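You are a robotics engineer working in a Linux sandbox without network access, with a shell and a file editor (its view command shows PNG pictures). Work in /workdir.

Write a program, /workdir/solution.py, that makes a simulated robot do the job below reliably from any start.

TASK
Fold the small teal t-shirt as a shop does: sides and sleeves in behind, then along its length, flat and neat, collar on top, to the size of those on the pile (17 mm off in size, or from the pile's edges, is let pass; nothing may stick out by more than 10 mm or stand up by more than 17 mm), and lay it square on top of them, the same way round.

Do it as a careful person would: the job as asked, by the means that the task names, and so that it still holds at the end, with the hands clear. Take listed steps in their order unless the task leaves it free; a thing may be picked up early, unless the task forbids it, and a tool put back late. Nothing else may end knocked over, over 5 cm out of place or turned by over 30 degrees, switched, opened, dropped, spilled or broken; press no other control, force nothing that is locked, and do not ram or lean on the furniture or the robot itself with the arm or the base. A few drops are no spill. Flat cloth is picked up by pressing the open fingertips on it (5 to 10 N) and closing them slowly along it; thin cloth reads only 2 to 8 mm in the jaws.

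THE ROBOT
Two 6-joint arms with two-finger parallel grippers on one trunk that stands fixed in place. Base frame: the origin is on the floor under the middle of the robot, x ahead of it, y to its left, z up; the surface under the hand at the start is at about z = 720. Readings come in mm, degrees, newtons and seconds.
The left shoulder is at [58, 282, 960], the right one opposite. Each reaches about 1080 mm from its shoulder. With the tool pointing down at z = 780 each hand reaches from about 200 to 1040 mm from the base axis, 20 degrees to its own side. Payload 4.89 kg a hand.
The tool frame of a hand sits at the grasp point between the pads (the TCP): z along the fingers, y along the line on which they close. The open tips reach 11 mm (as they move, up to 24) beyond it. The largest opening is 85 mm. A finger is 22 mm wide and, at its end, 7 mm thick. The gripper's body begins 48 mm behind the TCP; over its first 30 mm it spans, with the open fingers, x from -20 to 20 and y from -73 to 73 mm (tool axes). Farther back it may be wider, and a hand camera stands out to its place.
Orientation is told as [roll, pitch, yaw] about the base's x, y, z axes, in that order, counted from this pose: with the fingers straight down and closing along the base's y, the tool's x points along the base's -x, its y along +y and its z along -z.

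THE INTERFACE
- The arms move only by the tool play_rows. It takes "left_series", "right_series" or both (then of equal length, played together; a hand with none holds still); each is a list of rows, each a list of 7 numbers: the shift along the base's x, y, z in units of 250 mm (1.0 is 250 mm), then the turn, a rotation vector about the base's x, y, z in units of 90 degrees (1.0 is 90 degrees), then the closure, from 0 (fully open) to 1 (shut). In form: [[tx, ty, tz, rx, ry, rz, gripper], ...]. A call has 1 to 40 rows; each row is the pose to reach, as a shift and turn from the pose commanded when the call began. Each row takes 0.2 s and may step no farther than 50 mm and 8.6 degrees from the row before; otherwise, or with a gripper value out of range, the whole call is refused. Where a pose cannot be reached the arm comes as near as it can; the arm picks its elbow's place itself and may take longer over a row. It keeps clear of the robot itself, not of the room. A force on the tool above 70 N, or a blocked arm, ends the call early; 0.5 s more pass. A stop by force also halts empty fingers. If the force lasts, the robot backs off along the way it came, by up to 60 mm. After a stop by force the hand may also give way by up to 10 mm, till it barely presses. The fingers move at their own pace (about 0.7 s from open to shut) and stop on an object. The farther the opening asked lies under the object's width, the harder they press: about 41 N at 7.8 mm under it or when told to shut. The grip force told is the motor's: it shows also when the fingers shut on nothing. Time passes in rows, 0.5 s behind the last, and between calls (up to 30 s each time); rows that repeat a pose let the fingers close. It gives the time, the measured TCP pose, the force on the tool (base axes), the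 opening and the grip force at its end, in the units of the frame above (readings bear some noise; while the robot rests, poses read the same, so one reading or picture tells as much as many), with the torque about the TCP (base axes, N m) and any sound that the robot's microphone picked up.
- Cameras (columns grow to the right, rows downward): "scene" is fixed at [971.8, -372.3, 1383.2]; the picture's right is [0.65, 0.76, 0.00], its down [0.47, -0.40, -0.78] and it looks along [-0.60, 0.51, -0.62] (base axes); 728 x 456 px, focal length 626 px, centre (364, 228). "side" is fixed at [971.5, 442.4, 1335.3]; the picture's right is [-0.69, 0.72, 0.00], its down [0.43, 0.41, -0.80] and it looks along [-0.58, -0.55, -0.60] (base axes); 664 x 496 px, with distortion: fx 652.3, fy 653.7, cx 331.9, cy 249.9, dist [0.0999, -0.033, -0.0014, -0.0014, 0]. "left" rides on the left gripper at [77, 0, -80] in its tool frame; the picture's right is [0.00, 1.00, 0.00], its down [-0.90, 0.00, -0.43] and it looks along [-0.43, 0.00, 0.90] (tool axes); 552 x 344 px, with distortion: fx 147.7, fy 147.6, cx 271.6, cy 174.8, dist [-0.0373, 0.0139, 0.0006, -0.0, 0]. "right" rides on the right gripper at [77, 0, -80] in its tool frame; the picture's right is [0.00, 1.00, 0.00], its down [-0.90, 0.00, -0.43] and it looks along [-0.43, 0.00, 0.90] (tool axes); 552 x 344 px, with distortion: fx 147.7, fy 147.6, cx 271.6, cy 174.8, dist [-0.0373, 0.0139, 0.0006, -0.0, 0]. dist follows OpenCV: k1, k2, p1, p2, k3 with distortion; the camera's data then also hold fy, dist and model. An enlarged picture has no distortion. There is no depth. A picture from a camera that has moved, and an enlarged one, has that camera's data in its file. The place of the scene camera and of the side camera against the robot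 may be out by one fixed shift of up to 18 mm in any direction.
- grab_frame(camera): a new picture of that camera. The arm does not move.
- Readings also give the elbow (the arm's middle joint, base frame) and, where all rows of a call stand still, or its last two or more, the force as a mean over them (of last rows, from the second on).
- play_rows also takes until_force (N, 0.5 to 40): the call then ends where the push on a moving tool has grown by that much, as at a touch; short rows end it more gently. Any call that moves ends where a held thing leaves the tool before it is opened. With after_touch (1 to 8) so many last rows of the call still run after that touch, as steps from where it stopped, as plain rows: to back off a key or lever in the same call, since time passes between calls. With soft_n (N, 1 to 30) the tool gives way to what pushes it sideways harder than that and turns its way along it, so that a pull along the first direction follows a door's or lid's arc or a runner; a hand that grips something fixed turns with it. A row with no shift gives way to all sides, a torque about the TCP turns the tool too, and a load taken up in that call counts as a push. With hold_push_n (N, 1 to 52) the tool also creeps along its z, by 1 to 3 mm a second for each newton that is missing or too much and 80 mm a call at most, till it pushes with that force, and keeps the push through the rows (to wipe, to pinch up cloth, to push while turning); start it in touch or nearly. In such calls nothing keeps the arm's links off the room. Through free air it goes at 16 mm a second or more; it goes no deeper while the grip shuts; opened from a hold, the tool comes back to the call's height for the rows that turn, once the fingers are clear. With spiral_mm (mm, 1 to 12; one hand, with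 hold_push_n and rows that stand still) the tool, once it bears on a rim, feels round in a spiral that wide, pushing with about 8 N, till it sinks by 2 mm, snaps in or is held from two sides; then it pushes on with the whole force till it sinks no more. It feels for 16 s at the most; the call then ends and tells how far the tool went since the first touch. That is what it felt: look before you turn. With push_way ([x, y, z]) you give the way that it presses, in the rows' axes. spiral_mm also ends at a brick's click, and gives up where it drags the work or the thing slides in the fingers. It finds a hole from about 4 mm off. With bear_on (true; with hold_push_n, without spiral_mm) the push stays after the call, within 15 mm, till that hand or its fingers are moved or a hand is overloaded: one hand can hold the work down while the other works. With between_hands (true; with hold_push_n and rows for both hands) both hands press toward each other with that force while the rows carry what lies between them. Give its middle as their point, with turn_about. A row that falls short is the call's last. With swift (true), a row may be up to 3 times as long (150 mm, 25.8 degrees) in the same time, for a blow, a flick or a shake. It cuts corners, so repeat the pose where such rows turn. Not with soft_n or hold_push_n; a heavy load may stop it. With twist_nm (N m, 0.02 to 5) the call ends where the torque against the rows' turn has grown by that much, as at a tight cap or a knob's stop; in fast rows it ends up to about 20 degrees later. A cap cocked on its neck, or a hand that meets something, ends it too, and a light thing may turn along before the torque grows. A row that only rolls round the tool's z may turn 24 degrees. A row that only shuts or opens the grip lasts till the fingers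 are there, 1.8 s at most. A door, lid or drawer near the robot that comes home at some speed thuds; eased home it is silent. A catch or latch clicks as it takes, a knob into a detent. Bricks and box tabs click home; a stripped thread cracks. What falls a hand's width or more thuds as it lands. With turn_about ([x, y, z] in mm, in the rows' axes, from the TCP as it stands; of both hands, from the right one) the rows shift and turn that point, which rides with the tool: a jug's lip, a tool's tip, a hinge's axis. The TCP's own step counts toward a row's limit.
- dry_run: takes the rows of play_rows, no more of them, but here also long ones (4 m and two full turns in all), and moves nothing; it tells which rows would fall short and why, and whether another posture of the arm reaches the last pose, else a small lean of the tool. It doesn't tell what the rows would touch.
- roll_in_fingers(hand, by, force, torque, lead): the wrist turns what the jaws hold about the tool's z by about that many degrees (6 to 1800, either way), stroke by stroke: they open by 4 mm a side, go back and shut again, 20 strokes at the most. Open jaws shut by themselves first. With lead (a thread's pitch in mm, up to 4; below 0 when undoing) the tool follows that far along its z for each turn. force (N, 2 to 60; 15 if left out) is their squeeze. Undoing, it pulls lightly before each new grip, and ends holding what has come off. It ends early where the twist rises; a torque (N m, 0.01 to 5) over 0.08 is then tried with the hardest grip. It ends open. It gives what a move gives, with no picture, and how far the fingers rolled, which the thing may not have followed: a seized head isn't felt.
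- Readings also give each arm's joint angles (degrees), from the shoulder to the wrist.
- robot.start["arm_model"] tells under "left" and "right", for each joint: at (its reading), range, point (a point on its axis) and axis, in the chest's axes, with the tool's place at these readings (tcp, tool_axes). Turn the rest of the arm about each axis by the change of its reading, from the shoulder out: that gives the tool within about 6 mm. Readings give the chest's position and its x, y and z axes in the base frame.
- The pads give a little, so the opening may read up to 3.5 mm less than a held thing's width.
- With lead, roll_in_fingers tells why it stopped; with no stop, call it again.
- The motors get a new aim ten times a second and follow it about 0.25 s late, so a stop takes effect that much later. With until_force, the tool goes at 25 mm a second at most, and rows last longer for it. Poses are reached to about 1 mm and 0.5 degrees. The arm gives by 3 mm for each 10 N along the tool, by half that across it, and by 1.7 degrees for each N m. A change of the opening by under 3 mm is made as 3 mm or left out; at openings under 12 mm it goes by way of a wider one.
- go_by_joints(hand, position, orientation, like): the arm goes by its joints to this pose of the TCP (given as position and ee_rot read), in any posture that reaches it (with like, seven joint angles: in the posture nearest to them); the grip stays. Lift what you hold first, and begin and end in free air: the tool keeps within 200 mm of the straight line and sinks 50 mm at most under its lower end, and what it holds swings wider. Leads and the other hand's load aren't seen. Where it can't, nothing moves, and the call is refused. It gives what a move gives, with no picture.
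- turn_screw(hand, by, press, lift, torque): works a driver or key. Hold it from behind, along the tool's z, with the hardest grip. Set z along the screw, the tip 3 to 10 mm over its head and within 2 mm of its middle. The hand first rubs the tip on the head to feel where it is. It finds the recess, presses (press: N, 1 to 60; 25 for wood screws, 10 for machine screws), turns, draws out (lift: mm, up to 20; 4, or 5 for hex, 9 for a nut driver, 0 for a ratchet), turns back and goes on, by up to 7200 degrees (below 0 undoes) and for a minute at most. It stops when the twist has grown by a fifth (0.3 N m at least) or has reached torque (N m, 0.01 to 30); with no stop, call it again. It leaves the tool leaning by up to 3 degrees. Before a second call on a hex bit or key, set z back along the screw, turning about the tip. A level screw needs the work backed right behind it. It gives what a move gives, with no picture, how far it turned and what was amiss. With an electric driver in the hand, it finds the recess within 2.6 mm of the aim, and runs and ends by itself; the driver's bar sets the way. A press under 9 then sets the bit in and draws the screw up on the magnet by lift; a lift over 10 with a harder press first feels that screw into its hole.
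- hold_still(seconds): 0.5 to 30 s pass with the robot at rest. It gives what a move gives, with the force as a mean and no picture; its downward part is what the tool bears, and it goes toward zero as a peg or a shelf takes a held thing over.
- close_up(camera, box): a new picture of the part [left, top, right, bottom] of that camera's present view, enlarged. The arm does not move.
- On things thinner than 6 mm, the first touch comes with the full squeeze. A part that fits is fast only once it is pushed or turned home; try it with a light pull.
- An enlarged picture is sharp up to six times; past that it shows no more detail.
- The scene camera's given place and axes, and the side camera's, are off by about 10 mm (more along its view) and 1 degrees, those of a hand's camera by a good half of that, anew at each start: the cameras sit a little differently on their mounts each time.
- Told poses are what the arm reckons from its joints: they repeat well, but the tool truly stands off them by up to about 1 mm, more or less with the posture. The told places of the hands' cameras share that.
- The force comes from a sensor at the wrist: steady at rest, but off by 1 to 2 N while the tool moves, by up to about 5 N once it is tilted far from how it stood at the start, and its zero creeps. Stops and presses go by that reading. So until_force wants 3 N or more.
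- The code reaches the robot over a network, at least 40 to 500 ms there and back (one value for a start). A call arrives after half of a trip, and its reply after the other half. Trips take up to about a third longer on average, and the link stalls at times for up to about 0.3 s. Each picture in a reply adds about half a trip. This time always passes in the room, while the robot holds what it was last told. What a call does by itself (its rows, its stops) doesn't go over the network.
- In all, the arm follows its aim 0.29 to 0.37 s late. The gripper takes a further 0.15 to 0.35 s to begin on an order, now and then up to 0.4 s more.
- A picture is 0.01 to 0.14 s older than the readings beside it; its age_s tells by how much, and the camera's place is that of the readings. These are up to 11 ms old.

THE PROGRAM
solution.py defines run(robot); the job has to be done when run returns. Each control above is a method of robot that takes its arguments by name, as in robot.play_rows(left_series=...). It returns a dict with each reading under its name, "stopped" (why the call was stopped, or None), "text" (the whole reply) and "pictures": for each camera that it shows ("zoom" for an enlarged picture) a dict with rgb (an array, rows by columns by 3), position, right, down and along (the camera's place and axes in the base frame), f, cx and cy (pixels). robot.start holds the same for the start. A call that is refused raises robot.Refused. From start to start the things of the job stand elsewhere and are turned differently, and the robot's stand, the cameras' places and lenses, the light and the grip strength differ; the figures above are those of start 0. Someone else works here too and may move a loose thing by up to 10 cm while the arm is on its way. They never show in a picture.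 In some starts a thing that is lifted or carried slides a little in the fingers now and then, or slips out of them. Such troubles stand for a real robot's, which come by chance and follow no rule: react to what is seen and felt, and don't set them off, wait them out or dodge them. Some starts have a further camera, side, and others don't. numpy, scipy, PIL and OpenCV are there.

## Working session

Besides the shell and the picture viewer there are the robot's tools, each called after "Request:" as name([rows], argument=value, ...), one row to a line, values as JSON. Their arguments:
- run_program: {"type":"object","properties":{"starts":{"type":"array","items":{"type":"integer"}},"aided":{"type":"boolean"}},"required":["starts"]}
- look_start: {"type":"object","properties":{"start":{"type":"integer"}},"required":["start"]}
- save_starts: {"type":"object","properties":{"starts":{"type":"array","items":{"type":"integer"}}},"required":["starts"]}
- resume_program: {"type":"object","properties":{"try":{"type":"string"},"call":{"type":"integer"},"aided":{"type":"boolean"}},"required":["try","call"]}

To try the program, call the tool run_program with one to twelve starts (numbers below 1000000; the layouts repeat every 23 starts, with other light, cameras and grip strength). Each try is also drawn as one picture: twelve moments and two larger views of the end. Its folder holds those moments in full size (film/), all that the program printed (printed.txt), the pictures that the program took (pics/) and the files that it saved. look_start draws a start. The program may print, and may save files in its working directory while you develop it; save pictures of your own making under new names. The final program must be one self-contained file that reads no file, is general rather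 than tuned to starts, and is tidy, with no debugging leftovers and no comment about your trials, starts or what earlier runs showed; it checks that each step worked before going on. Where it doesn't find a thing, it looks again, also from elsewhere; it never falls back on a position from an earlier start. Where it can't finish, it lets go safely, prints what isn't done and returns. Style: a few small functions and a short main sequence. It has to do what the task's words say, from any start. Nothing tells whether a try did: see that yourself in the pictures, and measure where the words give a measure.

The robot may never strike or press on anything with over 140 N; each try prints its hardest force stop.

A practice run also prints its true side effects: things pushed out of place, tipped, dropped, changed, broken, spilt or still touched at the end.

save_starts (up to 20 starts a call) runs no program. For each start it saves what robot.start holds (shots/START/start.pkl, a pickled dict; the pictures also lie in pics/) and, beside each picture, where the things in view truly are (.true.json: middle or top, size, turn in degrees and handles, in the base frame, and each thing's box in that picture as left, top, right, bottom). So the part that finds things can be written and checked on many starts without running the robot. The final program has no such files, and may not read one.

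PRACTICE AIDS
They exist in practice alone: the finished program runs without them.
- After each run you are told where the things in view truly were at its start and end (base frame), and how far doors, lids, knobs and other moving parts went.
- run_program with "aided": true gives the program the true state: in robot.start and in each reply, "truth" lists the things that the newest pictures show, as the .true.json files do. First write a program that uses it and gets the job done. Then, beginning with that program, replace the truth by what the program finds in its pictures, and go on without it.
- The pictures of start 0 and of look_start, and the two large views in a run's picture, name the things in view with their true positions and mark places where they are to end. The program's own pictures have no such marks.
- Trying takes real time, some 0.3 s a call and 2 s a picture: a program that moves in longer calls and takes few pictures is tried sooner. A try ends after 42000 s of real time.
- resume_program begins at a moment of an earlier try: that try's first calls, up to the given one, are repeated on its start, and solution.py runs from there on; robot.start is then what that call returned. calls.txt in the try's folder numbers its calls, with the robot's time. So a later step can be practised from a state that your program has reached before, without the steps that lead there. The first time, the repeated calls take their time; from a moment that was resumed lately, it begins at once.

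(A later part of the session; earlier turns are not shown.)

```bash
cd /workdir/dev; cat p_base.py
```

```text
"""Folds the teal t-shirt as a shop does and lays it on the pile.

The shirt is shaken out and laid face down. Its sides and sleeves are turned in, then its hem onto
the collar end. Lifted by that crease and laid from the pile's far edge, it comes to lie collar up.

All places are in a table frame: x runs from the table's front edge inward, y to the left
along that edge from the middle of the free lane, z up from the table top (mm, degrees).
A hand pose is [x, y, z of the shut fingertips, yaw, lean toward x, lean toward y, jaw gap].
"""
from collections import namedtuple
from contextlib import suppress
from functools import partial
from itertools import combinations, product, starmap

import cv2
import numpy as np
from scipy.interpolate import interp1d
from scipy.optimize import least_squares
from scipy.spatial.transform import Rotation

HANDS = ('left', 'right')
SIDE = {'left': 1, 'right': -1}
OTHER = {'left': 'right', 'right': 'left'}
TABLE_Z = 720.0
FINGER = 24.0                       # shut fingertips beyond the TCP
OPEN = 85.0
SPAN = 490.0                        # the shirt from sleeve to sleeve
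LENGTH = 439.0                      # and from hem to collar
AREA = 111500.0                     # up to the shoulders it covers at least so much when it lies without pleats
WALL_GAP = 75.0                     # between the table's right end and the wall
RIM = 13.0                          # a folded shirt's outline lies so far under its top
SPREAD = 16.0                       # the sides' folds open out by so much as the shirt is laid on the pile
TOLERANCE = 17.0
AHEAD, LEFT = np.array([1.0, 0.0]), np.array([0.0, 1.0])
FACING = {'left': -90, 'right': 90}     # yaws at which the jaws close along x, with the cameras outside

Box = namedtuple('Box', 'centre axis length width')
# A point of the cloth's edge, the way out of the cloth there, a yaw to stay near, and the fingers' lean.
Grip = namedtuple('Grip', 'edge outward yaw lean', defaults=[np.zeros(2)])
# How far inside the edge the inner finger lands, the jaw gap, the tilt that lowers the outer finger, the push,
# and the shove inward that makes up for the way the closing finger drags the cloth.
Bite = namedtuple('Bite', 'depth gap tilt force shove', defaults=[0])
# The hand that carries the folded shirt, and its fingers' lean along the crease.
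Hold = namedtuple('Hold', 'hand slant')
HEAP = Bite(22.5, 45, 0, 7)
LOOSE_SLEEVE = Bite(28, 40, 0, 7)
HEM = Bite(20, 32, 5, 7)
SIDE_EDGE = Bite(19, 32, 2, 7, 14)
SLEEVE = Bite(21, 32, 3, 7, 10)
STRIP = Bite(23, 35, 7, 9, 13)
CREASE = Bite(33, 41, 9, 10)


class Failed(Exception):
    """A step did not work and cannot be made good."""


class Mishap(Failed):
    """A step went wrong in a way that a fresh start may mend."""


class OutOfReach(Mishap):
    """A hand cannot get to the place that it is to pinch."""


class Slipped(Mishap):
    """The cloth left the fingers while it was carried."""


# ---------------------------------------------------------------- geometry

def unit(v):
    return np.asarray(v, float) / max(np.linalg.norm(v), 1e-9)


def perp(v):
    return np.array([-v[1], v[0]])


def heading(v):
    return np.degrees(np.arctan2(v[1], v[0]))


def toward(angle):
    return np.array([np.cos(np.radians(angle)), np.sin(np.radians(angle))])


def clearance(box, point):
    offset = np.abs(np.array([box.axis, perp(box.axis)]) @ (point - box.centre))
    return np.linalg.norm(np.maximum(0, offset - (box.length / 2, box.width / 2)))


def extreme(points, way):
    if not len(points):
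        raise Mishap('the cloth does not lie where it should')
    return points[np.argmax(points @ way)]


def pose(xy, z, yaw=0.0, lean=(0, 0), gap=0.0):
    return np.array([xy[0], xy[1], z, yaw, lean[0], lean[1], gap], float)


def jaw_yaw(axis, near):
    """The yaw nearest to `near` at which the jaws close along `axis`."""
    return (heading(axis) - near) % 180 - 90 + near


def attitude(turn):
    """The yaw and lean of a turn."""
    axes = turn.as_matrix()
    lean = -unit(axes[:2, 2]) * np.degrees(np.arccos(min(1, axes[2, 2])))
    return (Rotation.from_rotvec([-lean[1], lean[0], 0], degrees=True) * turn).as_rotvec(degrees=True)[2], lean


def tool_pose(poses):
    """TCP positions and turns of hand poses."""
    turn = (Rotation.from_rotvec(poses[:, [5, 4, 4]] * [1, -1, 0], degrees=True)
            * Rotation.from_rotvec(poses[:, [3, 3, 3]] * [0, 0, 1], degrees=True))
    axes = turn.as_matrix()
    tcp = poses[:, :3] + FINGER * axes[:, :, 2]
    tcp[:, 2] += 9 * np.abs(axes[:, 2, 0])
    return tcp, turn


# ---------------------------------------------------------------- arms

class Arms:
    """Moves both hands and takes their pictures, in the table frame."""

    def __init__(self, robot):
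        self.robot, self.reading = robot, robot.start
        self.mount = {hand: np.zeros(6) for hand in HANDS}
        self.at = {hand: pose((0, 0), 0, gap=OPEN) for hand in HANDS}
        self.origin, self.turn = np.array([0, 0, TABLE_Z]), Rotation.identity()
        self.wall = np.array([-50, -2000])      # the corner at which the wall on the right begins
        self.last_view = None
        self.shift_frame((0, 0), 0)

    def shift_frame(self, origin, angle):
        self.origin = self.origin + self.turn.apply([*origin, 0])
        self.turn = self.turn * Rotation.from_euler('z', angle, degrees=True)
        self.base = {hand: self.local([60, 420 * SIDE[hand], 960]) for hand in HANDS}
        for hand in HANDS:
            self.resync(hand)

    def local(self, point):
        return self.turn.inv().apply(np.asarray(point) - self.origin)

    def resync(self, hand):
        """Takes the hand's pose from the last reading."""
        turn = self.turn.inv() * Rotation.from_euler('xyz', self.reading[hand + '_ee_rot'], degrees=True)
        axes = turn.as_matrix()
        tip = self.local(self.reading[hand + '_position']) - FINGER * axes[:, 2]
        self.at[hand] = pose(tip, tip[2] - 9 * abs(axes[2, 0]), *attitude(turn), self.at[hand][6])

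    def joints(self, hand, poses):
        """The places of the elbow and the three wrist joints at these poses, and the arm's stretch."""
        tcp, turn = tool_pose(np.atleast_2d(poses))
        back = turn.as_matrix()[:, :, 2]
        third = tcp + 242 * back - self.base[hand]
        plane = (np.arctan2(third[:, 1], third[:, 0])
                 + SIDE[hand] * np.arcsin(np.minimum(1, 134 / np.hypot(third[:, 0], third[:, 1]))))
        ahead, across = np.c_[np.cos(plane), np.sin(plane), 0 * plane], np.c_[-np.sin(plane), np.cos(plane), 0 * plane]
        link = np.cross(across, back)
        second = third - 100 * link / np.linalg.norm(link, axis=1, keepdims=True)
        first = second + 134 * SIDE[hand] * across
        stretch = np.linalg.norm(first, axis=1)
        rise = (np.arctan2(first[:, 2], (first * ahead).sum(1))
                + np.arccos(np.clip((stretch ** 2 + 425 ** 2 - 392 ** 2) / (850 * stretch), -1, 1)))
        elbow = 425 * (np.cos(rise)[:, None] * ahead + np.outer(np.sin(rise), [0, 0, 1]))
        return np.array([elbow, first, second, third]) + self.base[hand], stretch

    def spare_reach(self, hand, poses):
        return 817 - self.joints(hand, poses)[1]

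    def room(self, hand, poses):
        """How far the arm is from the shoulders, the chest and the wall."""
        joints, stretch = self.joints(hand, poses)
        wrist = (joints[1:] - self.local([0, 0, 0])) @ self.turn.as_matrix().T
        arm = np.vstack([np.linspace(joints[0], joints[1], 9), joints[2:]])
        return np.min([stretch - 170, np.linalg.norm((joints[3] - self.base[hand])[:, :2], axis=1) - 170,
                       np.linalg.norm((joints[1:] - self.base[OTHER[hand]])[..., :2], axis=2).min(0) - 300,
                       np.maximum(wrist[..., 0] - 210, np.abs(wrist[..., 1]) - 360).min(0),
                       np.maximum(arm[..., 1] - self.wall[1], self.wall[0] - arm[..., 0]).min(0) - 74], 0)

    def roomy(self, paths):
        """The paths, with the tools' lean changed, for all alike, as little as gives the arms room."""
        changes = np.zeros((33 * 33, 7))
        changes[:, 4:6] = np.mgrid[-48:49:3, -48:49:3].reshape(2, -1).T
        best = [changes[0] * 0]
        for index in range(25, 201, 25):
            if all(self.room(hand, path[index])[0] > 0 for hand, path in paths.items()):
                best.append(best[0])
                continue
            cost = (changes ** 2 + (changes - best[-1]) ** 2 / 2).sum(1)
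            for hand, path in paths.items():
                options = path[index] + changes
                too_flat = np.linalg.norm(options[:, 4:6], axis=1) > 46
                cost += 20 * np.minimum(0, self.room(hand, options)) ** 2 + 1e4 * too_flat
            best.append(changes[np.argmin(cost)])
        change = interp1d(range(0, 201, 25), best, axis=0)(range(201))
        return {hand: self.leaned(hand, path + change) for hand, path in paths.items()}

    def shortfall(self, hand, poses, margin=11):
        """How much reach or room the arm lacks at these poses."""
        return np.max([margin - self.spare_reach(hand, poses), 1 - self.room(hand, poses), np.zeros(len(poses))], 0)

    def leaned(self, hand, poses):
        """The poses, leaning away from the arm as far as reach demands."""
        poses = np.array(poses, float, ndmin=2)
        out = poses[:, :2] - self.base[hand][:2]
        out /= np.linalg.norm(out, axis=1, keepdims=True) + 1e-9
        steepest = np.interp(poses[:, 2], [0, 220], [45, 72])
        for _ in range(180):
            short = (self.spare_reach(hand, poses) < 10) & ((poses[:, 4:6] * out).sum(1) < steepest)
            if not short.any():
                break
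            poses[short, 4:6] += 0.5 * out[short]
        return poses

    def reaches(self, hand, target):
        target = self.leaned(hand, target)
        return np.linalg.norm(target[0, 4:6]) <= 36 and self.spare_reach(hand, target)[0] > 5

    def plan(self, ways, step):
        """Rows through each hand's waypoints, within the limits of a step."""
        rows = {hand: [self.at[hand]] for hand in ways}
        for leg, limit in enumerate(np.broadcast_to(step, len(next(iter(ways.values()))))):
            if all(np.allclose(way[leg][:6], [self.at[hand], *way][leg][:6]) for hand, way in ways.items()):
                for hand, way in ways.items():      # only a row that stands quite still waits for the fingers
                    rows[hand].append(np.r_[rows[hand][-1][:6], way[leg][6]])
                continue
            fine = self.roomy({hand: np.linspace(rows[hand][-1], way[leg], 201) for hand, way in ways.items()})
            cost = np.full(200, 1e-9)
            for poses in fine.values():
                tcp, turn = tool_pose(poses)
                cost = np.max([cost, np.linalg.norm(np.diff(tcp, axis=0), axis=1) / limit,
                               np.degrees((turn[1:] * turn[:-1].inv()).magnitude()) / 7.6], axis=0)
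            total = np.r_[0, np.cumsum(cost)]
            marks = np.linspace(0, total[-1], int(np.ceil(total[-1])) + 1)[1:]
            for hand, poses in fine.items():
                rows[hand] += list(np.stack([np.interp(marks, total, column) for column in poses.T], 1))
        return {hand: np.array(poses[1:]) for hand, poses in rows.items()}

    def series(self, rows):
        arguments = {}
        for hand, poses in rows.items():
            tcp, turn = tool_pose(np.vstack([self.at[hand], poses]))
            shifts = self.turn.apply(tcp[1:] - tcp[0]) / 250
            turns = self.turn.apply((turn[1:] * turn[0].inv()).as_rotvec(degrees=True)) / 90
            arguments[hand + '_series'] = np.c_[shifts, turns, np.clip(1 - poses[:, 6] / OPEN, 0, 1)].tolist()
        return arguments

    def can_move(self, ways):
        rows = {hand: poses[:40] for hand, poses in self.plan(ways, 48).items()}
        return 'short' not in self.robot.dry_run(**self.series(rows))['text']

    def move(self, ways, step=48, **options):
        """Moves through the waypoints; False where the move was stopped or fell short."""
        rows = self.plan(ways, step)
        for first in range(0, len(next(iter(rows.values()))), 40):
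            part = {hand: poses[first:first + 40] for hand, poses in rows.items()}
            self.reading = self.robot.play_rows(**self.series(part), **options)
            self.at.update({hand: poses[-1] for hand, poses in part.items()})
            if self.reading['stopped'] or 'short' in self.reading['text']:
                for hand in part:
                    self.resync(hand)
                return False
        return True

    def shifted(self, hand, xy=(0, 0), up=0, gap=None):
        target = self.at[hand] + pose(xy, up)
        target[6] = target[6] if gap is None else gap
        return target

    def raised(self, hand, z):
        return self.shifted(hand, up=max(0, z - self.at[hand][2]))

    def shut(self):
        return [hand for hand in HANDS if self.at[hand][6] == 0]

    def holds(self, hand):
        return 0.4 < self.reading[hand + '_grip_width'] < 20

    def push(self, hand):
        return self.reading[hand + '_force'][2]

    def picture(self, hand):
        """An enlarged picture of the part of a hand camera's view that the fingers leave free."""
        lens = self.robot.start['pictures'][hand]
        box = np.array([-1.03, -1.1, 1.03, 0.19]) * lens['f'] + [lens['cx'], lens['cy']] * 2
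        reply = self.robot.close_up(camera=hand, box=[int(max(0, side)) for side in box])
        return dict(reply['pictures']['zoom'], hand=hand)

    def wide_picture(self, hand):
        return dict(self.robot.grab_frame(camera=hand)['pictures'][hand], hand=hand)

    def camera(self, picture, mount=None):
        """Place and axes (as columns) of a picture's camera, corrected for how it sits on its mount."""
        mount = self.mount[picture['hand']] if mount is None else mount
        axes = self.turn.inv().as_matrix() @ np.c_[picture['right'], picture['down'], picture['along']]
        return (self.local(picture['position']) + axes @ mount[:3],
                axes @ Rotation.from_rotvec(mount[3:], degrees=True).as_matrix())


# ---------------------------------------------------------------- seeing

def top_view(arms, picture, z, centre=(250, 0), half=(480, 640), res=2.0):
    """The picture laid onto the plane at height z: colours (black where unseen) and each pixel's place."""
    grid = np.dstack(np.meshgrid(*[np.arange(c - h, c + h, res) for c, h in zip(centre, half)], indexing='ij'))
    place, axes = arms.camera(picture)
    ray = (np.dstack([grid, np.full(grid.shape[:2], z)]) - place) @ axes
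    flat = np.clip(ray[..., :2] / np.maximum(ray[..., 2:], 1), -2.3, 2.3)
    k1, k2 = picture.get('dist', (0, 0))[:2]
    r2 = (flat ** 2).sum(2, keepdims=True)
    pixel = flat * (1 + k1 * r2 + k2 * r2 ** 2) * picture['f'] + [picture['cx'] - 0.5, picture['cy'] - 0.5]
    rgb = cv2.remap(np.maximum(picture['rgb'], 1), pixel.astype(np.float32), None, cv2.INTER_LINEAR)
    return rgb.astype(np.float32), grid


def seen(rgb, margin=3):
    return cv2.erode((rgb.min(2) >= 1).astype(np.uint8), np.ones((2 * margin + 1,) * 2)) > 0


def channels(rgb):
    return cv2.GaussianBlur(rgb, (0, 0), 0.8).transpose(2, 0, 1)


def is_teal(rgb):
    """Where the picture is teal, allowing for its colour cast and its compressed highlights."""
    red, green, blue = channels(rgb)
    grey = (red > 0.8 * green) & (red < 1.12 * green) & (green > 60) & (green < 210)
    cast = np.median(red[grey] / green[grey]) if grey.sum() > 200 else 0.95
    true_red, true_green = (np.minimum(light, 200) - 55 * np.log(1 - np.clip(light - 200, 0, 53) / 56)
                            for light in (red, green))
    return ((true_red < 0.81 * cast * true_green - 2) & (red < 0.93 * cast * green)
            & (blue > 0.75 * green) & (blue < 1.38 * green))


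def blobs(mask):
    """The filled patches of a mask, largest first."""
    mask = cv2.morphologyEx(mask.astype(np.uint8), cv2.MORPH_OPEN, np.ones((3, 3)))
    contours = cv2.findContours(mask, cv2.RETR_EXTERNAL, cv2.CHAIN_APPROX_SIMPLE)[0]
    return [cv2.drawContours(np.zeros_like(mask), [contour], 0, 1, -1) > 0
            for contour in sorted(contours, key=cv2.contourArea, reverse=True)[:6]]


def shirt_in(arms, pictures, z, **window):
    """The places, 2 mm apart, that the shirt covers (None where it is not in view), and whether all of it shows."""
    teal = covered = np.False_
    for picture in pictures:
        rgb, grid = top_view(arms, picture, z, **window)
        teal, covered = teal | is_teal(rgb) & ~covered, covered | seen(rgb)
    patches = blobs(teal)
    if not patches or patches[0].sum() < 400:
        return None, False
    return grid[patches[0]], covered[patches[0]].all()


def shirt_points(arms, picture, z=6, **window):
    return shirt_in(arms, [picture], z, **window)[0]


def shows_print(arms, picture):
    """Whether the shirt's yellow print faces up."""
    rgb, grid = top_view(arms, picture, 6)
    red, green, blue = channels(rgb)
    shirt = cv2.morphologyEx(blobs(is_teal(rgb))[0].astype(np.uint8), cv2.MORPH_CLOSE, np.ones((41, 41))) > 0
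    return ((red > 1.4 * blue) & (green > 1.3 * blue) & shirt & (grid[..., 0] > 10)).sum() > 300


def profile(points, centre, axis, stations):
    """The right and left bound of the points at these stations along an axis."""
    along, across = (points - centre) @ axis, (points - centre) @ perp(axis)
    slices = [across[np.abs(along - station) <= max(3, np.abs(along - station).min())] for station in stations]
    return np.array([(part.min() - 1, part.max() + 1) for part in slices])


def fit_box(points, axis, band=(0.15, 0.75)):
    """The box whose sides follow those of the points within a band of their length."""
    centre = points.mean(0)
    for _ in range(3):
        along = (points - centre) @ axis
        ends = np.partition(along, (6, -7))[[6, -7]]
        stations = ends[0] + np.linspace(*band, 21) * (ends[1] - ends[0])
        bounds = profile(points, centre, axis, stations)
        middle = bounds.mean(1)
        slope = np.median([(middle[j] - middle[i]) / (stations[j] - stations[i])
                           for i, j in combinations(range(21), 2)])
        offset = np.median(middle - slope * (stations - ends.mean()))
        centre, axis = centre + axis * ends.mean() + perp(axis) * offset, unit(axis + slope * perp(axis))
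    return Box(centre, axis, ends[1] - ends[0] + 3, np.median(np.diff(bounds)))


def features(arms, picture):
    """Rays (in the camera's axes), descriptors and directions of a picture's distinct spots."""
    rgb, grid = top_view(arms, picture, 15, (130, 0), (520, 640), 1.6)
    grey = np.clip(np.log(rgb.mean(2) + 12) * 90 - 240, 0, 255).astype(np.uint8)
    finder = cv2.SIFT_create(1000, contrastThreshold=0.01)
    spots, descriptors = finder.detectAndCompute(grey, seen(rgb, 7).astype(np.uint8))
    places = grid[0, 0] + (np.array([spot.pt[::-1] for spot in spots]).reshape(-1, 2) - 0.25) * 1.6
    place, axes = arms.camera(picture)
    rays = (np.c_[places, np.full(len(places), 15)] - place) @ axes
    return rays / np.linalg.norm(rays, axis=1, keepdims=True), descriptors, np.radians([spot.angle for spot in spots])


def ray_misses(camera_a, camera_b, rays_a, rays_b):
    """By how many pixels pairs of rays fail to meet."""
    a, b, baseline = rays_a @ camera_a[1].T, rays_b @ camera_b[1].T, camera_b[0] - camera_a[0]
    return 250 * np.cross(a, b) @ baseline / np.sqrt((np.cross(baseline, a) ** 2 + np.cross(baseline, b) ** 2).sum(1))


def calibrate(arms, pictures):
    """Finds how the hand cameras sit on their mounts, so that rays to the same spot meet."""
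    found = [(index, features(arms, picture)) for index, picture in enumerate(pictures)]
    pairs = []
    for (i, a), (j, b) in combinations([entry for entry in found if len(entry[1][0]) > 10], 2):
        match = np.array([(best.queryIdx, best.trainIdx) for best, second in cv2.BFMatcher().knnMatch(a[1], b[1], k=2)
                          if best.distance < 0.8 * second.distance], int).reshape(-1, 2).T
        rays = a[0][match[0]], b[0][match[1]]
        good = ((np.abs(ray_misses(arms.camera(pictures[i]), arms.camera(pictures[j]), *rays)) < 9)
                & (np.cos(a[2][match[0]] - b[2][match[1]]) > 0.95))
        pairs.append((i, j, rays[0][good], rays[1][good]))

    def residuals(mounts, scale):
        cameras = [arms.camera(p, mounts.reshape(2, 6)[HANDS.index(p['hand'])]) for p in pictures]
        miss = np.concatenate([[]] + [ray_misses(cameras[i], cameras[j], a, b) for i, j, a, b in pairs])
        return np.r_[scale * np.sign(miss) * np.sqrt(np.log1p((miss / scale) ** 2)),
                     mounts / np.tile([13, 13, 25, 1.3, 1.3, 1.3], 2)]

    mounts = np.zeros(12)
    for scale in (2, 0.4):
        mounts = least_squares(residuals, mounts, args=(scale,)).x
    arms.mount = dict(zip(HANDS, mounts.reshape(2, 6)))


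def find_edge(arms, pictures, heap):
    """The table's front edge, as the floor's straight border: its point before the heap and its normal's angle."""
    border = []
    for picture in pictures:
        rgb, grid = top_view(arms, picture, 0, heap, (600, 600), 3)
        red, green, blue = channels(rgb)
        floor = ((red > 1.15 * green) & (red > 1.45 * blue)).astype(np.uint8)
        floor = cv2.morphologyEx(floor, cv2.MORPH_OPEN, np.ones((3, 3))) > 0
        border.append(grid[floor & ~np.roll(floor, -1, 0) & seen(rgb)] + [1.5, 0] - heap)
    border = np.vstack(border)
    bins = np.arange(-500, -100, 2)
    votes = {angle: np.convolve(np.histogram(border @ toward(angle), bins)[0], [1, 2, 2, 2, 1], 'same')
             for angle in np.arange(-70, 70, 0.5)}
    angle = max(votes, key=lambda key: votes[key].max())
    if votes[angle].max() < 120:
        return None
    return heap + toward(angle) * (bins[votes[angle].argmax()] + 1), angle


def pile_points(arms, picture, z):
    """The places and colours of the pile's top shirt: the nearest coloured patch of its size on the right."""
    rgb, grid = top_view(arms, picture, z)
    colour = cv2.GaussianBlur(rgb, (0, 0), 0.8)
    tint = colour / (colour.sum(2, keepdims=True) + 3)
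    vivid = (np.ptp(colour, axis=2) > 0.45 * colour.max(2) + 3) & ~is_teal(rgb) & (grid[..., 0] > 15)
    patches = [patch for patch in blobs(vivid) if 6000 < patch.sum() < 22000 and grid[patch][:, 1].mean() < 0]
    if not patches:
        return None
    patch = max(patches, key=lambda patch: grid[patch][:, 1].mean())
    top = blobs(patch & (np.linalg.norm(tint - np.median(tint[patch], 0), axis=2) < 0.085))[0]
    if not seen(rgb)[top].all():
        return None
    return grid[top], top, rgb


def pile_box(points, top, rgb):
    """The pile's box, its axis toward the end that shows the collar's seams."""
    corners = cv2.boxPoints(cv2.minAreaRect(points.astype(np.float32)))
    axis = unit(max(corners[1] - corners[0], corners[2] - corners[1], key=np.linalg.norm))
    shade = np.log(cv2.GaussianBlur(rgb.sum(2), (0, 0), 1) + 9)
    seams = np.abs(shade - cv2.GaussianBlur(shade, (0, 0), 3))[top]
    inner = (cv2.erode(top.astype(np.uint8), np.ones((13, 13))) > 0)[top]
    along, across = (points - points.mean(0)) @ axis, (points - points.mean(0)) @ perp(axis)
    score = [seams[inner & (way * along > 30) & (np.abs(across) < 55)].mean() for way in (1, -1)]
    box = fit_box(points, axis if score[0] > score[1] else -axis)
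    return box._replace(length=box.length + 5, width=box.width + 8)     # the rounded rim lies in shade


def left_bound(arms, pictures, beyond):
    """Where, left of `beyond`, other things begin on the table; they show as sharp edges in several pictures."""
    cluttered = 0
    for picture in pictures:
        rgb, grid = top_view(arms, picture, 10, (250, 0), (225, 600))
        shade = np.log(cv2.GaussianBlur(rgb.sum(2), (0, 0), 1) + 30)
        sharp = (np.hypot(*np.gradient(shade)) > 0.09) & seen(rgb, 5)
        cluttered = cluttered + cv2.dilate(sharp.astype(np.uint8), np.ones((5, 5)))
    taken = grid[0, :, 1][(cluttered >= 2).sum(0) > 20]
    return taken[taken > beyond].min(initial=600) + 6


def table_end(arms, pictures, beyond):
    """Where, right of `beyond`, the table ends: the strongest straight step in shade that the pictures share."""
    steps = 0
    for picture in pictures:
        rgb, grid = top_view(arms, picture, 0, (250, beyond - 200), (230, 200))
        step = np.diff(np.log(cv2.GaussianBlur(rgb, (0, 0), 1.5) + 20), axis=1) * seen(rgb, 7)[:, 1:, None]
        steps = steps + np.abs(np.clip(step, -0.03, 0.03).mean(0)).sum(1)
    return grid[0, np.argmax(steps), 1]
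```

```bash
cd /workdir/dev; cat tail_029.py; echo -------; cat tail.py; echo ------; cat mock2.py; echo -----; cat mk.sh mockall.sh variants.py; diff p_base_029.py p_base.py
```

```text
# ================================================================ dev only
import time, json, traceback, inspect
TUNE = {}
VARIANTS = {}
#VARIANTS#
_T0 = time.time()
_ARMS = []


def note(*a):
    with open('log.txt', 'a') as f:
        print(*a, file=f)


class Spy:
    def __init__(s, robot):
        s.r, s.start, s.Refused, s.n, s.last = robot, robot.start, robot.Refused, 0, None
        s.truth(robot.start)

    def truth(s, r):
        for t in r.get('truth', []) or []:
            if 'teal' in t['name'] and _ARMS:
                L = lambda p: np.round(_ARMS[0].local(p)).astype(int).tolist()
                line = f"      T {[L(p) for p in t.get('own_corners', [])]} neck {L(t['neck']) if 'neck' in t else None} open {t.get('lies_open')} top {t.get('top_z')}"
                if line != s.last:
                    note(line)
                s.last = line

    def __getattr__(s, name):
        def call(**k):
            r = getattr(s.r, name)(**k)
            s.n += 1
            who = '>'.join(f.function for f in inspect.stack()[1:7][::-1] if f.function not in ('g', '<lambda>', 'carried', 'laid', 'turned', 'move', 'run', '_run', 'carry', 'picture', '<module>', '<listcomp>', '<dictcomp>'))
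            if name == 'play_rows':
                a = _ARMS[0]
                keep = a.reading, dict(a.at)
                a.reading = r
                out = []
                for h in HANDS:
                    if h + '_series' in k:
                        a.resync(h)
                        out.append(f"{h[0]}{np.round(a.at[h][:6]).astype(int).tolist()} F{r[h + '_force']} w{r[h + '_grip_width']}".replace(', ', ' '))
                a.reading, a.at = keep
                note(f"{s.n} [{time.time() - _T0:.0f}s t={r['t']:.1f}] {who}", *out, (r['stopped'] or '')[:60],
                     [l[:150] for l in r['text'].split('\n') if 'short' in l] or '')
            elif name == 'dry_run':
                note(s.n, 'dry', r['text'][:130])
            else:
                note(s.n, name, k.get('camera'), who)
            s.truth(r)
            return r
        return call


_init, _run = Arms.__init__, run


def _spy_init(s, robot):
    _ARMS[:] = [s]
    _init(s, robot)


Arms.__init__ = _spy_init
_shift = Arms.shift_frame


def _spy_shift(s, *a):
    _shift(s, *a)
    note('FRAME', json.dumps([s.origin.round(1).tolist(), round(float(s.turn.as_rotvec(degrees=True)[2]), 2),
                              {h: m.round(2).tolist() for h, m in s.mount.items()}]))


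Arms.shift_frame = _spy_shift


def _tell(name):
    f = globals()[name]

    def g(*a, **k):
        r = f(*a, **k)
        with np.printoptions(precision=2, suppress=True):
            note('   =', name, str(r).replace('array', '').replace('np.float64', '')[:260])
        return r
    globals()[name] = g


for _n in ('survey', 'look_at_pile', 'hem_place', 'lies_flat', 'lies_smooth', 'hem_corners', 'seen_closely', 'table_end', 'pile_height', 'touch_down'):
    _tell(_n)


def _shot():
    r = _ARMS[0].robot
    r.grab_frame(camera='side' if 'side' in r.start['pictures'] else 'scene')


def _zoom(point, size=260):
    a = _ARMS[0]
    for cam in ('scene', 'side'):
        c = a.robot.start['pictures'].get(cam)
        if c and 'position' in c:
            d = a.turn.apply(point) + a.origin - c['position']
            u, v, w = [d @ np.array(c[k]) for k in ('right', 'down', 'along')]
            x, y, r = c['cx'] + c['f'] * u / w, c['cy'] + c['f'] * v / w, c['f'] * size / w
            H, W = c['rgb'].shape[:2]
            box = [int(max(0, x - r)), int(max(0, y - r * .8)), int(min(W, x + r)), int(min(H, y + r * .8))]
            if box[2] - box[0] > 40 and box[3] - box[1] > 40:
                try:
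                    a.robot.close_up(camera=cam, box=box)
                except Exception as e:
                    note('zoom', e)


_carry = carry


def carry(arms, ways, *a):
    _carry(arms, ways, *a)
    who = [f.function for f in inspect.stack()[1:2]]
    if 'stack' in who and arms.at['left'][2] < 150:
        p = np.mean([arms.at[h][:3] for h in ways], 0)
        _zoom(np.r_[p[:2] + (60 * (p[2] < 120), 0), max(p[2] - 110, 40)], 200)


_stack, _pat, _fold_side = stack, pat, fold_side


def print(*a):
    note('PRINT', *a)


def note(*a):
    with open('log.txt', 'a') as f:
        f.write(' '.join(map(str, a)) + '\n')


def _stereo(arms, pile, height):
    for dx, dy in ((35, 75), (35, -5), (-35, 35)):
        spot = pose(pile.centre + (dx + 15, dy), height + 200, gap=OPEN)
        view_from(arms, 'right', spot)


def fold_side(arms, side, points, pile):
    with np.printoptions(precision=3, suppress=True):
        note('   = body', side.body, side.hand, round(side.crease, 1))
    points = _fold_side(arms, side, points, pile)
    note('   = bounds', [round(side.bound(points, x)) for x in (60, 100, 140, 180, 260, side.hip)])
    return points


_choose = choose_holds


def choose_holds(*a):
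    holds, lack = _choose(*a)
    note('   = hold', round(holds['right'].slant), holds['right'].pitch, round(lack['right']), round(holds['left'].slant), holds['left'].across, round(lack['left']))
    return holds, lack


def stack(arms, packet, pile, height):
    note('   = packet', packet, pile, height)
    if not TUNE.get('one'):
        return _stack(arms, packet, pile, height)
    hold = Hold(0, 45, 0)
    pinch(arms, {'right': crease_grip(packet, 'right', hold)}, CREASE, refine=False)
    carry(arms, {'right': [crease_pose(arms, 'right', packet, along, height + up, 0, hold)
                           for along, up in [(80, 70), (30, 190), (30, 260)]]}, 35)
    _zoom(np.r_[arms.at['right'][:2], 200], 200)
    carry(arms, {'right': list(laying_way(arms, 'right', pile, height, packet.length, hold))}, [35, 35, 20] + [22] * 4)
    let_go(arms, {'right': -pile.axis}, 26)


_in_reach = strip_in_reach


def strip_in_reach(arms, points):
    points, strip = _in_reach(arms, points)
    with np.printoptions(precision=3, suppress=True):
        note('   = strip', strip)
    if TUNE.get('press'):
        stations = np.array([25, 62, 100, 140, 180]) - strip.length / 2
        bounds = profile(points, strip.centre, strip.axis, stations)
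        ways = {hand: [pose(strip.centre + strip.axis * along + perp(strip.axis) * (bound[k] + side * 13), 0,
                            heading(-strip.axis) + FACING[hand], perp(strip.axis) * side * 9, 12)
                       for along, bound in zip(stations, bounds)] for k, (hand, side) in enumerate(SIDE.items())}
        approach(arms, {hand: way[0] + pose((0, 0), 70) for hand, way in ways.items()})
        arms.move({hand: [spot + pose((0, 0), up) for spot in way for up in (36, 4, 4, 36)] for hand, way in ways.items()},
                  [48, 18, 48, 48] * 5)
        points = look(arms, strip.centre, z=8)
        strip = whole(fit_box(points, strip.axis, (0.5, 0.87)))
        with np.printoptions(precision=3, suppress=True):
            note('   = strip', strip)
    return points, strip


def pat(arms, pile, height):
    _pat(arms, pile, height)
    arms.move({h: [arms.raised(h, 200), parked(h)] for h in HANDS})
    _zoom(np.r_[pile.centre, height], 170)


def run(robot):
    key = tuple(round(x) for h in HANDS for x in robot.start[h + '_position'])
    TUNE.update(VARIANTS.get(key, {}))
    note('KEY', key, VARIANTS.get(key, {}))
    try:
        globals().get('experiment', _run)(Spy(robot))
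    except Exception:
        note(traceback.format_exc())


def resumed(robot, frame):
    """Arms for a resumed try."""
    robot.start = dict(robot.start, pictures={h: dict(f=147.7, cx=271.6, cy=174.8) for h in HANDS + ('side',)})
    arms = Arms(robot)
    arms.mount = {h: np.array(m) for h, m in frame[2].items()}
    arms.shift_frame(frame[0][:2], frame[1])
    for h in HANDS:
        w = robot.start[h + '_grip_width']
        arms.at[h][6] = 0 if w < 15 else min(w, OPEN)
    return arms
-------


# ================================================================ dev only
import time, json, traceback, inspect
TUNE = {}
VARIANTS = {}
#VARIANTS#
_T0 = time.time()
_ARMS = []


def note(*a):
    with open('log.txt', 'a') as f:
        print(*a, file=f)


class Spy:
    def __init__(s, robot):
        s.r, s.start, s.Refused, s.n, s.last = robot, robot.start, robot.Refused, 0, None
        s.truth(robot.start)

    def truth(s, r):
        for t in r.get('truth', []) or []:
            if 'teal' in t['name'] and _ARMS:
                L = lambda p: np.round(_ARMS[0].local(p)).astype(int).tolist()
                line = f"      T {[L(p) for p in t.get('own_corners', [])]} neck {L(t['neck']) if 'neck' in t else None} open {t.get('lies_open')} top {t.get('top_z')}"
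                if line != s.last:
                    note(line)
                s.last = line

    def __getattr__(s, name):
        def call(**k):
            r = getattr(s.r, name)(**k)
            s.n += 1
            who = '>'.join(f.function for f in inspect.stack()[1:7][::-1] if f.function not in ('g', '<lambda>', 'carried', 'laid', 'turned', 'move', 'run', '_run', 'carry', 'picture', '<module>', '<listcomp>', '<dictcomp>'))
            if name == 'play_rows':
                a = _ARMS[0]
                keep = a.reading, dict(a.at)
                a.reading = r
                out = []
                for h in HANDS:
                    if h + '_series' in k:
                        a.resync(h)
                        out.append(f"{h[0]}{np.round(a.at[h][:6]).astype(int).tolist()} F{r[h + '_force']} w{r[h + '_grip_width']}".replace(', ', ' '))
                a.reading, a.at = keep
                note(f"{s.n} [{time.time() - _T0:.0f}s t={r['t']:.1f}] {who}", *out, (r['stopped'] or '')[:60],
                     [l[:150] for l in r['text'].split('\n') if 'short' in l] or '')
            elif name == 'dry_run':
                note(s.n, 'dry', r['text'][:130])
            else:
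                note(s.n, name, k.get('camera'), who)
            s.truth(r)
            return r
        return call


_init, _run = Arms.__init__, run


def _spy_init(s, robot):
    _ARMS[:] = [s]
    _init(s, robot)


Arms.__init__ = _spy_init
_shift = Arms.shift_frame


def _spy_shift(s, *a):
    _shift(s, *a)
    note('FRAME', json.dumps([s.origin.round(1).tolist(), round(float(s.turn.as_rotvec(degrees=True)[2]), 2),
                              {h: m.round(2).tolist() for h, m in s.mount.items()}]))


Arms.shift_frame = _spy_shift


def _tell(name):
    f = globals()[name]

    def g(*a, **k):
        r = f(*a, **k)
        with np.printoptions(precision=2, suppress=True):
            note('   =', name, str(r).replace('array', '').replace('np.float64', '')[:260])
        return r
    globals()[name] = g


for _n in ('survey', 'look_at_pile', 'hem_place', 'lies_flat', 'lies_smooth', 'hem_corners', 'seen_closely', 'table_end', 'pile_height', 'touch_down'):
    _tell(_n)


def _shot():
    r = _ARMS[0].robot
    r.grab_frame(camera='side' if 'side' in r.start['pictures'] else 'scene')


def _zoom(point, size=260):
    a = _ARMS[0]
    for cam in ('scene', 'side'):
        c = a.robot.start['pictures'].get(cam)
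        if c and 'position' in c:
            d = a.turn.apply(point) + a.origin - c['position']
            u, v, w = [d @ np.array(c[k]) for k in ('right', 'down', 'along')]
            x, y, r = c['cx'] + c['f'] * u / w, c['cy'] + c['f'] * v / w, c['f'] * size / w
            H, W = c['rgb'].shape[:2]
            box = [int(max(0, x - r)), int(max(0, y - r * .8)), int(min(W, x + r)), int(min(H, y + r * .8))]
            if box[2] - box[0] > 40 and box[3] - box[1] > 40:
                try:
                    a.robot.close_up(camera=cam, box=box)
                except Exception as e:
                    note('zoom', e)


_carry = carry


def carry(arms, ways, *a):
    _carry(arms, ways, *a)
    who = [f.function for f in inspect.stack()[1:2]]
    if 'stack' in who and min(arms.at[h][2] for h in ways) < 150:
        p = np.mean([arms.at[h][:3] for h in ways], 0)
        _zoom(np.r_[p[:2] + (60 * (p[2] < 120), 0), max(p[2] - 110, 40)], 200)


_stack, _pat, _fold_side = stack, pat, fold_side


def print(*a):
    note('PRINT', *a)


def note(*a):
    with open('log.txt', 'a') as f:
        f.write(' '.join(map(str, a)) + '\n')


def _stereo(arms, pile, height):
    for dx, dy in ((35, 75), (35, -5), (-35, 35)):
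        spot = pose(pile.centre + (dx + 15, dy), height + 200, gap=OPEN)
        view_from(arms, 'right', spot)


def fold_side(arms, side, points, pile):
    with np.printoptions(precision=3, suppress=True):
        note('   = body', side.body, side.hand, round(side.crease, 1))
    points = _fold_side(arms, side, points, pile)
    note('   = bounds', [round(side.bound(points, x)) for x in (60, 100, 140, 180, 260, side.hip)])
    return points


_choose = choose_hold


def choose_hold(arms, packet, pile, height):
    hold = _choose(arms, packet, pile, height)
    way = laying_way(arms, hold, pile, height, packet.length)
    note('   = hold', hold.hand, round(hold.slant), (way[:, 4:6] @ pile.axis).round().astype(int).tolist(), round(arms.shortfall(hold.hand, way).max()))
    return hold


def stack(arms, packet, pile, height):
    note('   = packet', packet, pile, height)
    return _stack(arms, packet, pile, height)


_in_reach, _fold_length = strip_in_reach, fold_length


def strip_in_reach(arms, points):
    points, strip = (points, whole(fit_box(points, -AHEAD, (0.5, 0.87)))) if TUNE.get('one') else _in_reach(arms, points)
    with np.printoptions(precision=3, suppress=True):
        note('   = strip', strip)
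    return points, strip


def fold_length(arms, points, strip, pile):
    if not TUNE.get('one'):
        return _fold_length(arms, points, strip, pile)
    crease = strip.centre + strip.axis * (strip.length / 2 - pile.length - 2)
    middle = np.median(profile(points, strip.centre, strip.axis, np.arange(30, 131, 20) - strip.length / 2).mean(1))
    hem = extreme(points[np.abs((points - strip.centre) @ perp(strip.axis) - middle) < 5], -strip.axis)
    hand = max(HANDS, key=lambda hand: arms.spare_reach(hand, pose(hem, 0))[0])
    square = heading(-strip.axis) + FACING[hand]
    pinch(arms, {hand: Grip(hem, -strip.axis, square)}, STRIP)
    at = arms.at[hand]
    held, swing = at[:2] - 0.18 * at[4:6], at[3] - square
    flap = (crease - held) @ strip.axis - 0.15 * abs(swing) - 1
    turn_over(arms, {hand: pose(crease + strip.axis * flap, 26, at[3] - 1.4 * swing, strip.axis * -35)}, 140)
    _zoom(np.r_[crease + strip.axis * 110, 20], 200)
    let_go(arms, {hand: strip.axis})
    along = (look(arms, strip.centre + strip.axis * strip.length / 4, z=14, height=300) - strip.centre) @ strip.axis
    ends = np.percentile(along, 1) - 3, max(np.percentile(along, 99.9) + 2, strip.length / 2 - 2)
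    if abs(ends[1] - ends[0] - pile.length) > 60:
        raise Mishap('the length fold did not hold')
    return Box(strip.centre + strip.axis * np.mean(ends), -strip.axis, ends[1] - ends[0], strip.width)


_draw_on = draw_on


def draw_on(arms, goal):
    short = goal[0] + 34 - arms.at['left'][0]
    if not (TUNE.get('pull') and short > 30 and arms.at['left'][2] < 200):
        return _draw_on(arms, goal)
    pinch(arms, {'right': Grip(np.array([goal[0] - short + 10, goal[1]]), AHEAD, 90)}, HEM)
    carry(arms, {'right': [pose(goal, 8, 90, (-15, 0))]}, 20)
    let_go(arms, {'right': AHEAD}, 32, 100)


def pat(arms, pile, height):
    _pat(arms, pile, height)
    arms.move({h: [arms.raised(h, 200), parked(h)] for h in HANDS})
    _zoom(np.r_[pile.centre, height], 170)


def run(robot):
    key = tuple(round(x) for h in HANDS for x in robot.start[h + '_position'])
    TUNE.update(VARIANTS.get(key, {}))
    note('KEY', key, VARIANTS.get(key, {}))
    try:
        globals().get('experiment', _run)(Spy(robot))
    except Exception:
        note(traceback.format_exc())


def resumed(robot, frame):
    """Arms for a resumed try."""
    robot.start = dict(robot.start, pictures={h: dict(f=147.7, cx=271.6, cy=174.8) for h in HANDS + ('side',)})
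    arms = Arms(robot)
    arms.mount = {h: np.array(m) for h, m in frame[2].items()}
    arms.shift_frame(frame[0][:2], frame[1])
    for h in HANDS:
        w = robot.start[h + '_grip_width']
        arms.at[h][6] = 0 if w < 15 else min(w, OPEN)
    return arms
------
import sys,os,pickle,numpy as np,cv2,importlib.util
from scipy.spatial.transform import Rotation as Rot
import lay
os.chdir('/tmp')
class Refused(Exception): pass
SD={'left':1,'right':-1}
def links(hand,tcp,M):
    back=M[:,2]; s=SD[hand]; base=np.array([60,420*s,960.]); wrist=tcp+242*back; d=wrist-base
    a=np.arctan2(d[1],d[0])+s*np.arcsin(min(1,134/np.hypot(d[0],d[1])))
    f=np.array([np.cos(a),np.sin(a),0]); across=np.array([-np.sin(a),np.cos(a),0]); link=np.cross(across,back); link/=np.linalg.norm(link)
    w2=wrist-100*link; w1=w2+s*127*across; u,v=(w1-base)@f,w1[2]-960; D=np.hypot(u,v)
    b=np.arctan2(v,u)+np.arccos(np.clip((425**2+D*D-392**2)/(2*425*D),-1,1)); el=base+425*(np.cos(b)*f+[0,0,np.sin(b)]); inn=-s*across
    j6=np.degrees(np.arctan2(-link@M[:,1],link@M[:,0]))
    return [(base+138*inn,el+138*inn),(el,el+160*inn),(el+7*inn,w1),(w1,w2+20*inn),(w2-20*link,wrist),(wrist+20*back,tcp+100*back),(tcp+100*back,tcp+20*back),(tcp+100*back,tcp+85*back-80*M[:,0])],817-D,j6,D
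RAD=np.array([62,66,52,50,48,45,28,18])
def pts(L): t=np.linspace(0,1,10)[:,None]; return np.array([a+(b-a)*t for a,b in L])
class Mock:
    Refused=Refused
    def __init__(s,n):
        s.n=n; s.start=pickle.load(open(f'/workdir/shots/{n%23}/start.pkl','rb')); s.t=0; s.k=0; s.warn=[]
        s.p={h:np.array(s.start[h+'_position'],float) for h in SD}; s.R={h:Rot.from_euler('xyz',s.start[h+'_ee_rot'],degrees=True) for h in SD}; s.g={h:0 for h in SD}
    def rep(s,text=''):
        r={'t':s.t,'stopped':None,'text':text,'pictures':{'zoom':{}}}
        for h in s.p: r.update({h+'_position':s.p[h].tolist(),h+'_ee_rot':s.R[h].as_euler('xyz',degrees=True).tolist(),h+'_force':[0,0,5*(s.p[h][2]<760)],h+'_grip_width':round(max(3,85*(1-s.g[h])),1)})
        return r
    def go(s,S,dry,kw):
        p0=dict(s.p); R0=dict(s.R); p=dict(p0); R=dict(R0); n=len(next(iter(S.values()))); W={}
        assert n<=40 and all(len(v)==n for v in S.values())
        def w(k,v,i): W[k]=min(W.get(k,(1e9,)),(round(v),i))
        for i in range(n if 'until_force' not in kw else min(n,5 if len(S)==2 else 11)):
            for h,v in S.items():
                q=p0[h]+np.array(v[i][:3])*250; Q=Rot.from_rotvec(np.array(v[i][3:6])*np.pi/2)*R0[h]
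                if np.linalg.norm(q-p[h])>50 or np.degrees((Q*R[h].inv()).magnitude())>8.6 or not 0<=v[i][6]<=1: w('REFUSED',0,i)
                p[h],R[h]=q,Q
                if not dry: s.g[h]=v[i][6]
            L={h:links(h,p[h],R[h].as_matrix()) for h in SD}; P={h:pts(L[h][0]) for h in SD}
            for h in S:
                if L[h][1]<1: w('short '+h,L[h][1],i)
                if L[h][3]<125: w('short near '+h,L[h][3],i)
                if abs(L[h][2])>172: w('J6 '+h,-abs(L[h][2]),i)
                T=lay.toT(s.n,P[h]); c=np.where(T[...,0]>385-RAD[:,None],T[...,1]+560-RAD[:,None],1e3)
                if c.min()<20: w(f'wall {h} {c.min(1).argmin()}',c.min(),i)
                c=P[h][3:,:,0]-130-RAD[3:,None]+1e3*(np.abs(P[h][3:,:,1])>300)
                if c.min()<20: w('chest '+h,c.min(),i)
            for h in S:
                pl=lay.pile(s.n) if not hasattr(s,'pl') else s.pl; s.pl=pl; ya=np.radians(pl['yaw']+90); q=P[h][4:]-pl['centre']
                q=np.abs(np.stack([q[...,0]*np.cos(ya)+q[...,1]*np.sin(ya),-q[...,0]*np.sin(ya)+q[...,1]*np.cos(ya),q[...,2]+21],-1))-(114,94,31)
                c=np.linalg.norm(np.maximum(q,0),axis=-1)-RAD[4:,None]; c[2]+=1e3*(np.abs(q[2,-1,:2]<25).all())
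                if c.min()<15: w(f'pile {h} {4+c.min(1).argmin()}',c.min(),i)
            D=np.linalg.norm(P['left'][:,None,:,None]-P['right'][None,:,None,:],axis=4).min((2,3))-RAD[:,None]-RAD[None]
            if D.min()<18: w('arms%d%d'%np.unravel_index(D.argmin(),D.shape),D.min(),i)
        if not dry:
            s.p,s.R=p,R; s.t+=n*.2+.5
            if W:
                import inspect
                s.warn.append((s.k,'>'.join(f.function for f in inspect.stack()[3:8][::-1] if f.function not in('move','carry','run','_run','g','call','<lambda>','carried','laid','turned')),W))
        return W
    def play_rows(s,left_series=None,right_series=None,**kw):
        s.k+=1; s.go({h:v for h,v in(('left',left_series),('right',right_series)) if v},False,kw); return dict(s.rep(),stopped='force' if 'until_force' in kw else None)
    def dry_run(s,left_series=None,right_series=None):
        s.k+=1; W=s.go({h:v for h,v in(('left',left_series),('right',right_series)) if v},True,{})
        return s.rep('short' if any(k.startswith(('short','chest')) or k.startswith('arms') and v[0]<5 for k,v in W.items()) else '')
    def close_up(s,camera,box): s.k+=1; return s.rep()
    def grab_frame(s,camera): s.k+=1; return dict(s.rep(),pictures={camera:{}})
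    def hold_still(s,seconds): s.k+=1; return s.rep()
OUT=np.array([(158,0),(158,250),(198,242),(243,325),(125,385),(50,425),(0,415)],float); OUT=np.vstack([OUT,(OUT*[-1,1])[::-1][1:]])
def fill(poly,res=2):
    lo=poly.min(0)-4; m=np.zeros(((np.ptp(poly,axis=0)+8)/res).astype(int)[::-1],np.uint8); cv2.fillPoly(m,[((poly-lo)/res).round().astype(np.int32)],1)
    return np.argwhere(m)[:,::-1]*res+lo
TPL=fill(OUT)
def setup(n):
    spec=importlib.util.spec_from_file_location('sol','/workdir/solution.py'); S=importlib.util.module_from_spec(spec); spec.loader.exec_module(S)
    m=Mock(n); hp=lay.heap(n); pl=lay.pile(n); st={'pts':fill(np.array(hp['corners'])[:,:2]),'lays':0}
    A=lambda:S._ARMS[0]
    loc=lambda p:A().local(np.c_[p,np.zeros(len(p))])[:,:2]
    glo=lambda p:(A().turn.apply(np.c_[p,np.zeros(len(p))])+A().origin)[:,:2]
    def shirt_points(arms,picture,z=6,centre=(250,0),half=(480,640),res=2):
        p=loc(st['pts']); p=p[(np.abs(p-centre)<half).all(1)]; return p if len(p)>50 else None
    def find_edge(arms,pictures,heap):
        h=lay.toT(n,glo(heap[None])[0]); e=loc(np.array([lay.fromT(n,(430,h[1])),lay.fromT(n,(530,h[1]))])); return e[0],S.heading(e[1]-e[0])
    def pile():
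        c=loc(np.array([pl['centre'][:2],pl['centre'][:2]+S.toward(pl['yaw']+90)])); ax=c[1]-c[0]; return S.Box(c[0],ax*np.sign(ax[0]),229,189)
    S.shirt_points=shirt_points; S.shirt_in=lambda arms,P,z,**w:(shirt_points(arms,None,z,**w),len(P)>int(os.environ.get('CUT',0))); S.find_edge=find_edge; S.calibrate=lambda *a:None; S.pile_points=lambda *a:[pile().centre[None]]; S.pile_box=lambda *a:pile(); S.shows_print=lambda *a:False; S.lies_flat=lambda *a:True; S.lies_smooth=lambda *a:st['lays']>3 or not os.environ.get('RELAY'); S.check_result=lambda *a:None; S.hem_corners=lambda *a:None; S.open_hem=lambda points,outward:{h:S.extreme(points,outward+S.LEFT*SD[h]*.8) for h in SD}
    S.pile_height=lambda *a:62
    S.table_end=lambda arms,*a:loc(np.array([lay.fromT(n,(600,-480))]))[0,1]
    S.left_bound=lambda arms,*a:loc(np.array([lay.fromT(n,(600,404))]))[0,1]
    def wrap(name,f):
        g0=getattr(S,name); setattr(S,name,lambda *a,**k:f(g0,*a,**k))
    def laid(f,arms,*a,**k):
        r=f(arms,*a,**k); st['lays']+=1; st['lane']=a[1][1]; x=arms.at['left'][0]
        st['pts']=glo(np.c_[x+10-TPL[:,1]*1.035,TPL[:,0]+a[1][1]] if abs(arms.at['left'][3]-arms.at['right'][3])<90 else np.c_[x-255+TPL[:,1]*.75,TPL[:,0]]); return r
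    wrap('hang_and_lay',laid)
    def turned(f,arms,targets,*a,**k):
        h=list(targets)[0]; a0=np.mean([arms.at[h][:2] for h in targets],0); b=np.mean([t[:2] for t in targets.values()],0); r=f(arms,targets,*a,**k); p=loc(st['pts'])
        side=a[0]<100; sd=np.sign(a0[1]-st['lane'])
        nrm=np.array([0,sd]) if side else st.get('axis',np.array([1,0])); d=p@nrm-(86+sd*st['lane'] if side else (a0+b)@nrm/2)
        if side and a0[0]>250: d=d*(p[:,0]>a0[0]-60)
        st['pts']=glo(p-2*np.maximum(d,0)[:,None]*nrm); return r
    wrap('turn_over',turned)
    def swung(f,arms,strip,goal):
        p=loc(st['pts'])-strip.centre; st['pts']=glo(goal.centre+np.outer(p@strip.axis,goal.axis)+np.outer(p@S.perp(strip.axis),S.perp(goal.axis))); st['axis']=-goal.axis; return f(arms,strip,goal)
    wrap('swing_round',swung)
    def drawn(f,arms,goal):
        k=m.k; x=arms.at['left'][0]; f(arms,goal)
        if m.k>k: st['pts']=glo(loc(st['pts'])+(goal[0]+34-x,0))
    wrap('draw_on',drawn)
    if os.environ.get('TUNE'): S.TUNE.update(eval(os.environ['TUNE']))
    return S,m,st,loc
if __name__=='__main__':
    for n in map(int,sys.argv[1:]):
        if os.path.exists('log.txt'): os.remove('log.txt')
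        S,m,st,loc=setup(n); S.run(m); log=open('log.txt').read()
        print('==',n,'t %.0f calls %d'%(m.t,m.k),'origin',lay.toT(n,S._ARMS[0].origin).round(),'packet',np.ptp(loc(st['pts']),axis=0).round(),[l[5:] for l in log.split('\n') if 'hem_place' in l or '= hold' in l or 'PRINT' in l],log[log.index('Traceback'):][-250:].replace('\n',' ') if 'Traceback' in log else '')
        for w in m.warn: print('  ',*w)
-----
#!/bin/bash
cd /workdir/dev; python3 - $1 <<'P'
import pickle,os,sys
V={}
if os.path.exists('variants.py'): exec(open('variants.py').read())
K={}
for n,v in V.items():
    s=pickle.load(open(f'/workdir/shots/{n}/start.pkl','rb')); k=tuple(round(x) for h in('left','right') for x in s[h+'_position']); assert k not in K,n; K[k]=v
open('../solution.py','w').write(open('p_base.py').read()+open('p_act.py').read()+open('tail.py').read().replace('#VARIANTS#','VARIANTS = %r'%K)+(open(sys.argv[1]).read() if sys.argv[1:] else ''))
P
python3 -m py_compile ../solution.py && echo built
#!/bin/bash
cd /workdir/dev
one(){ python3 - $1 <<'P'
import sys,os
n=sys.argv[1]
sys.path.insert(0,'/workdir/dev')
src=open('/workdir/dev/mock2.py').read().replace("os.chdir('/tmp')","os.makedirs('/tmp/mk%s',exist_ok=True); os.chdir('/tmp/mk%s')"%(n,n))
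exec(compile(src,'mock2','exec'),{'__name__':'__main__'})
P
}
export -f one
echo "$@" | tr ' ' '\n' | OMP_NUM_THREADS=1 xargs -P2 -I{} bash -c 'one {} > /tmp/mock_{}.txt 2>&1'
for s in "$@"; do cat /tmp/mock_$s.txt; done
V={1022:dict(one=1),1045:dict(one=1,pull=1),1099:dict(one=1),1008:dict(one=1),1010:dict(one=1)}
32,33c32
< NUDGE = 42.0                        # the pile may be slid by so much
< SPREAD = 25.0                       # the sides' folds open out by so much as the shirt is laid on the pile
---
> SPREAD = 16.0                       # the sides' folds open out by so much as the shirt is laid on the pile
44,46c43,44
< # On the crease: the fingers' sideways lean, their forward lean at the end of the lay,
< # their distance from the shirt's middle, and that from the line between the hands.
< Hold = namedtuple('Hold', 'slant pitch across skew', defaults=[0])
---
> # The hand that carries the folded shirt, and its fingers' lean along the crease.
> Hold = namedtuple('Hold', 'hand slant')
63a62,65
> class OutOfReach(Mishap):
>     """A hand cannot get to the place that it is to pinch."""
> 
> 
275a278,280
> 
>     def shut(self):
>         return [hand for hand in HANDS if self.at[hand][6] == 0]
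```

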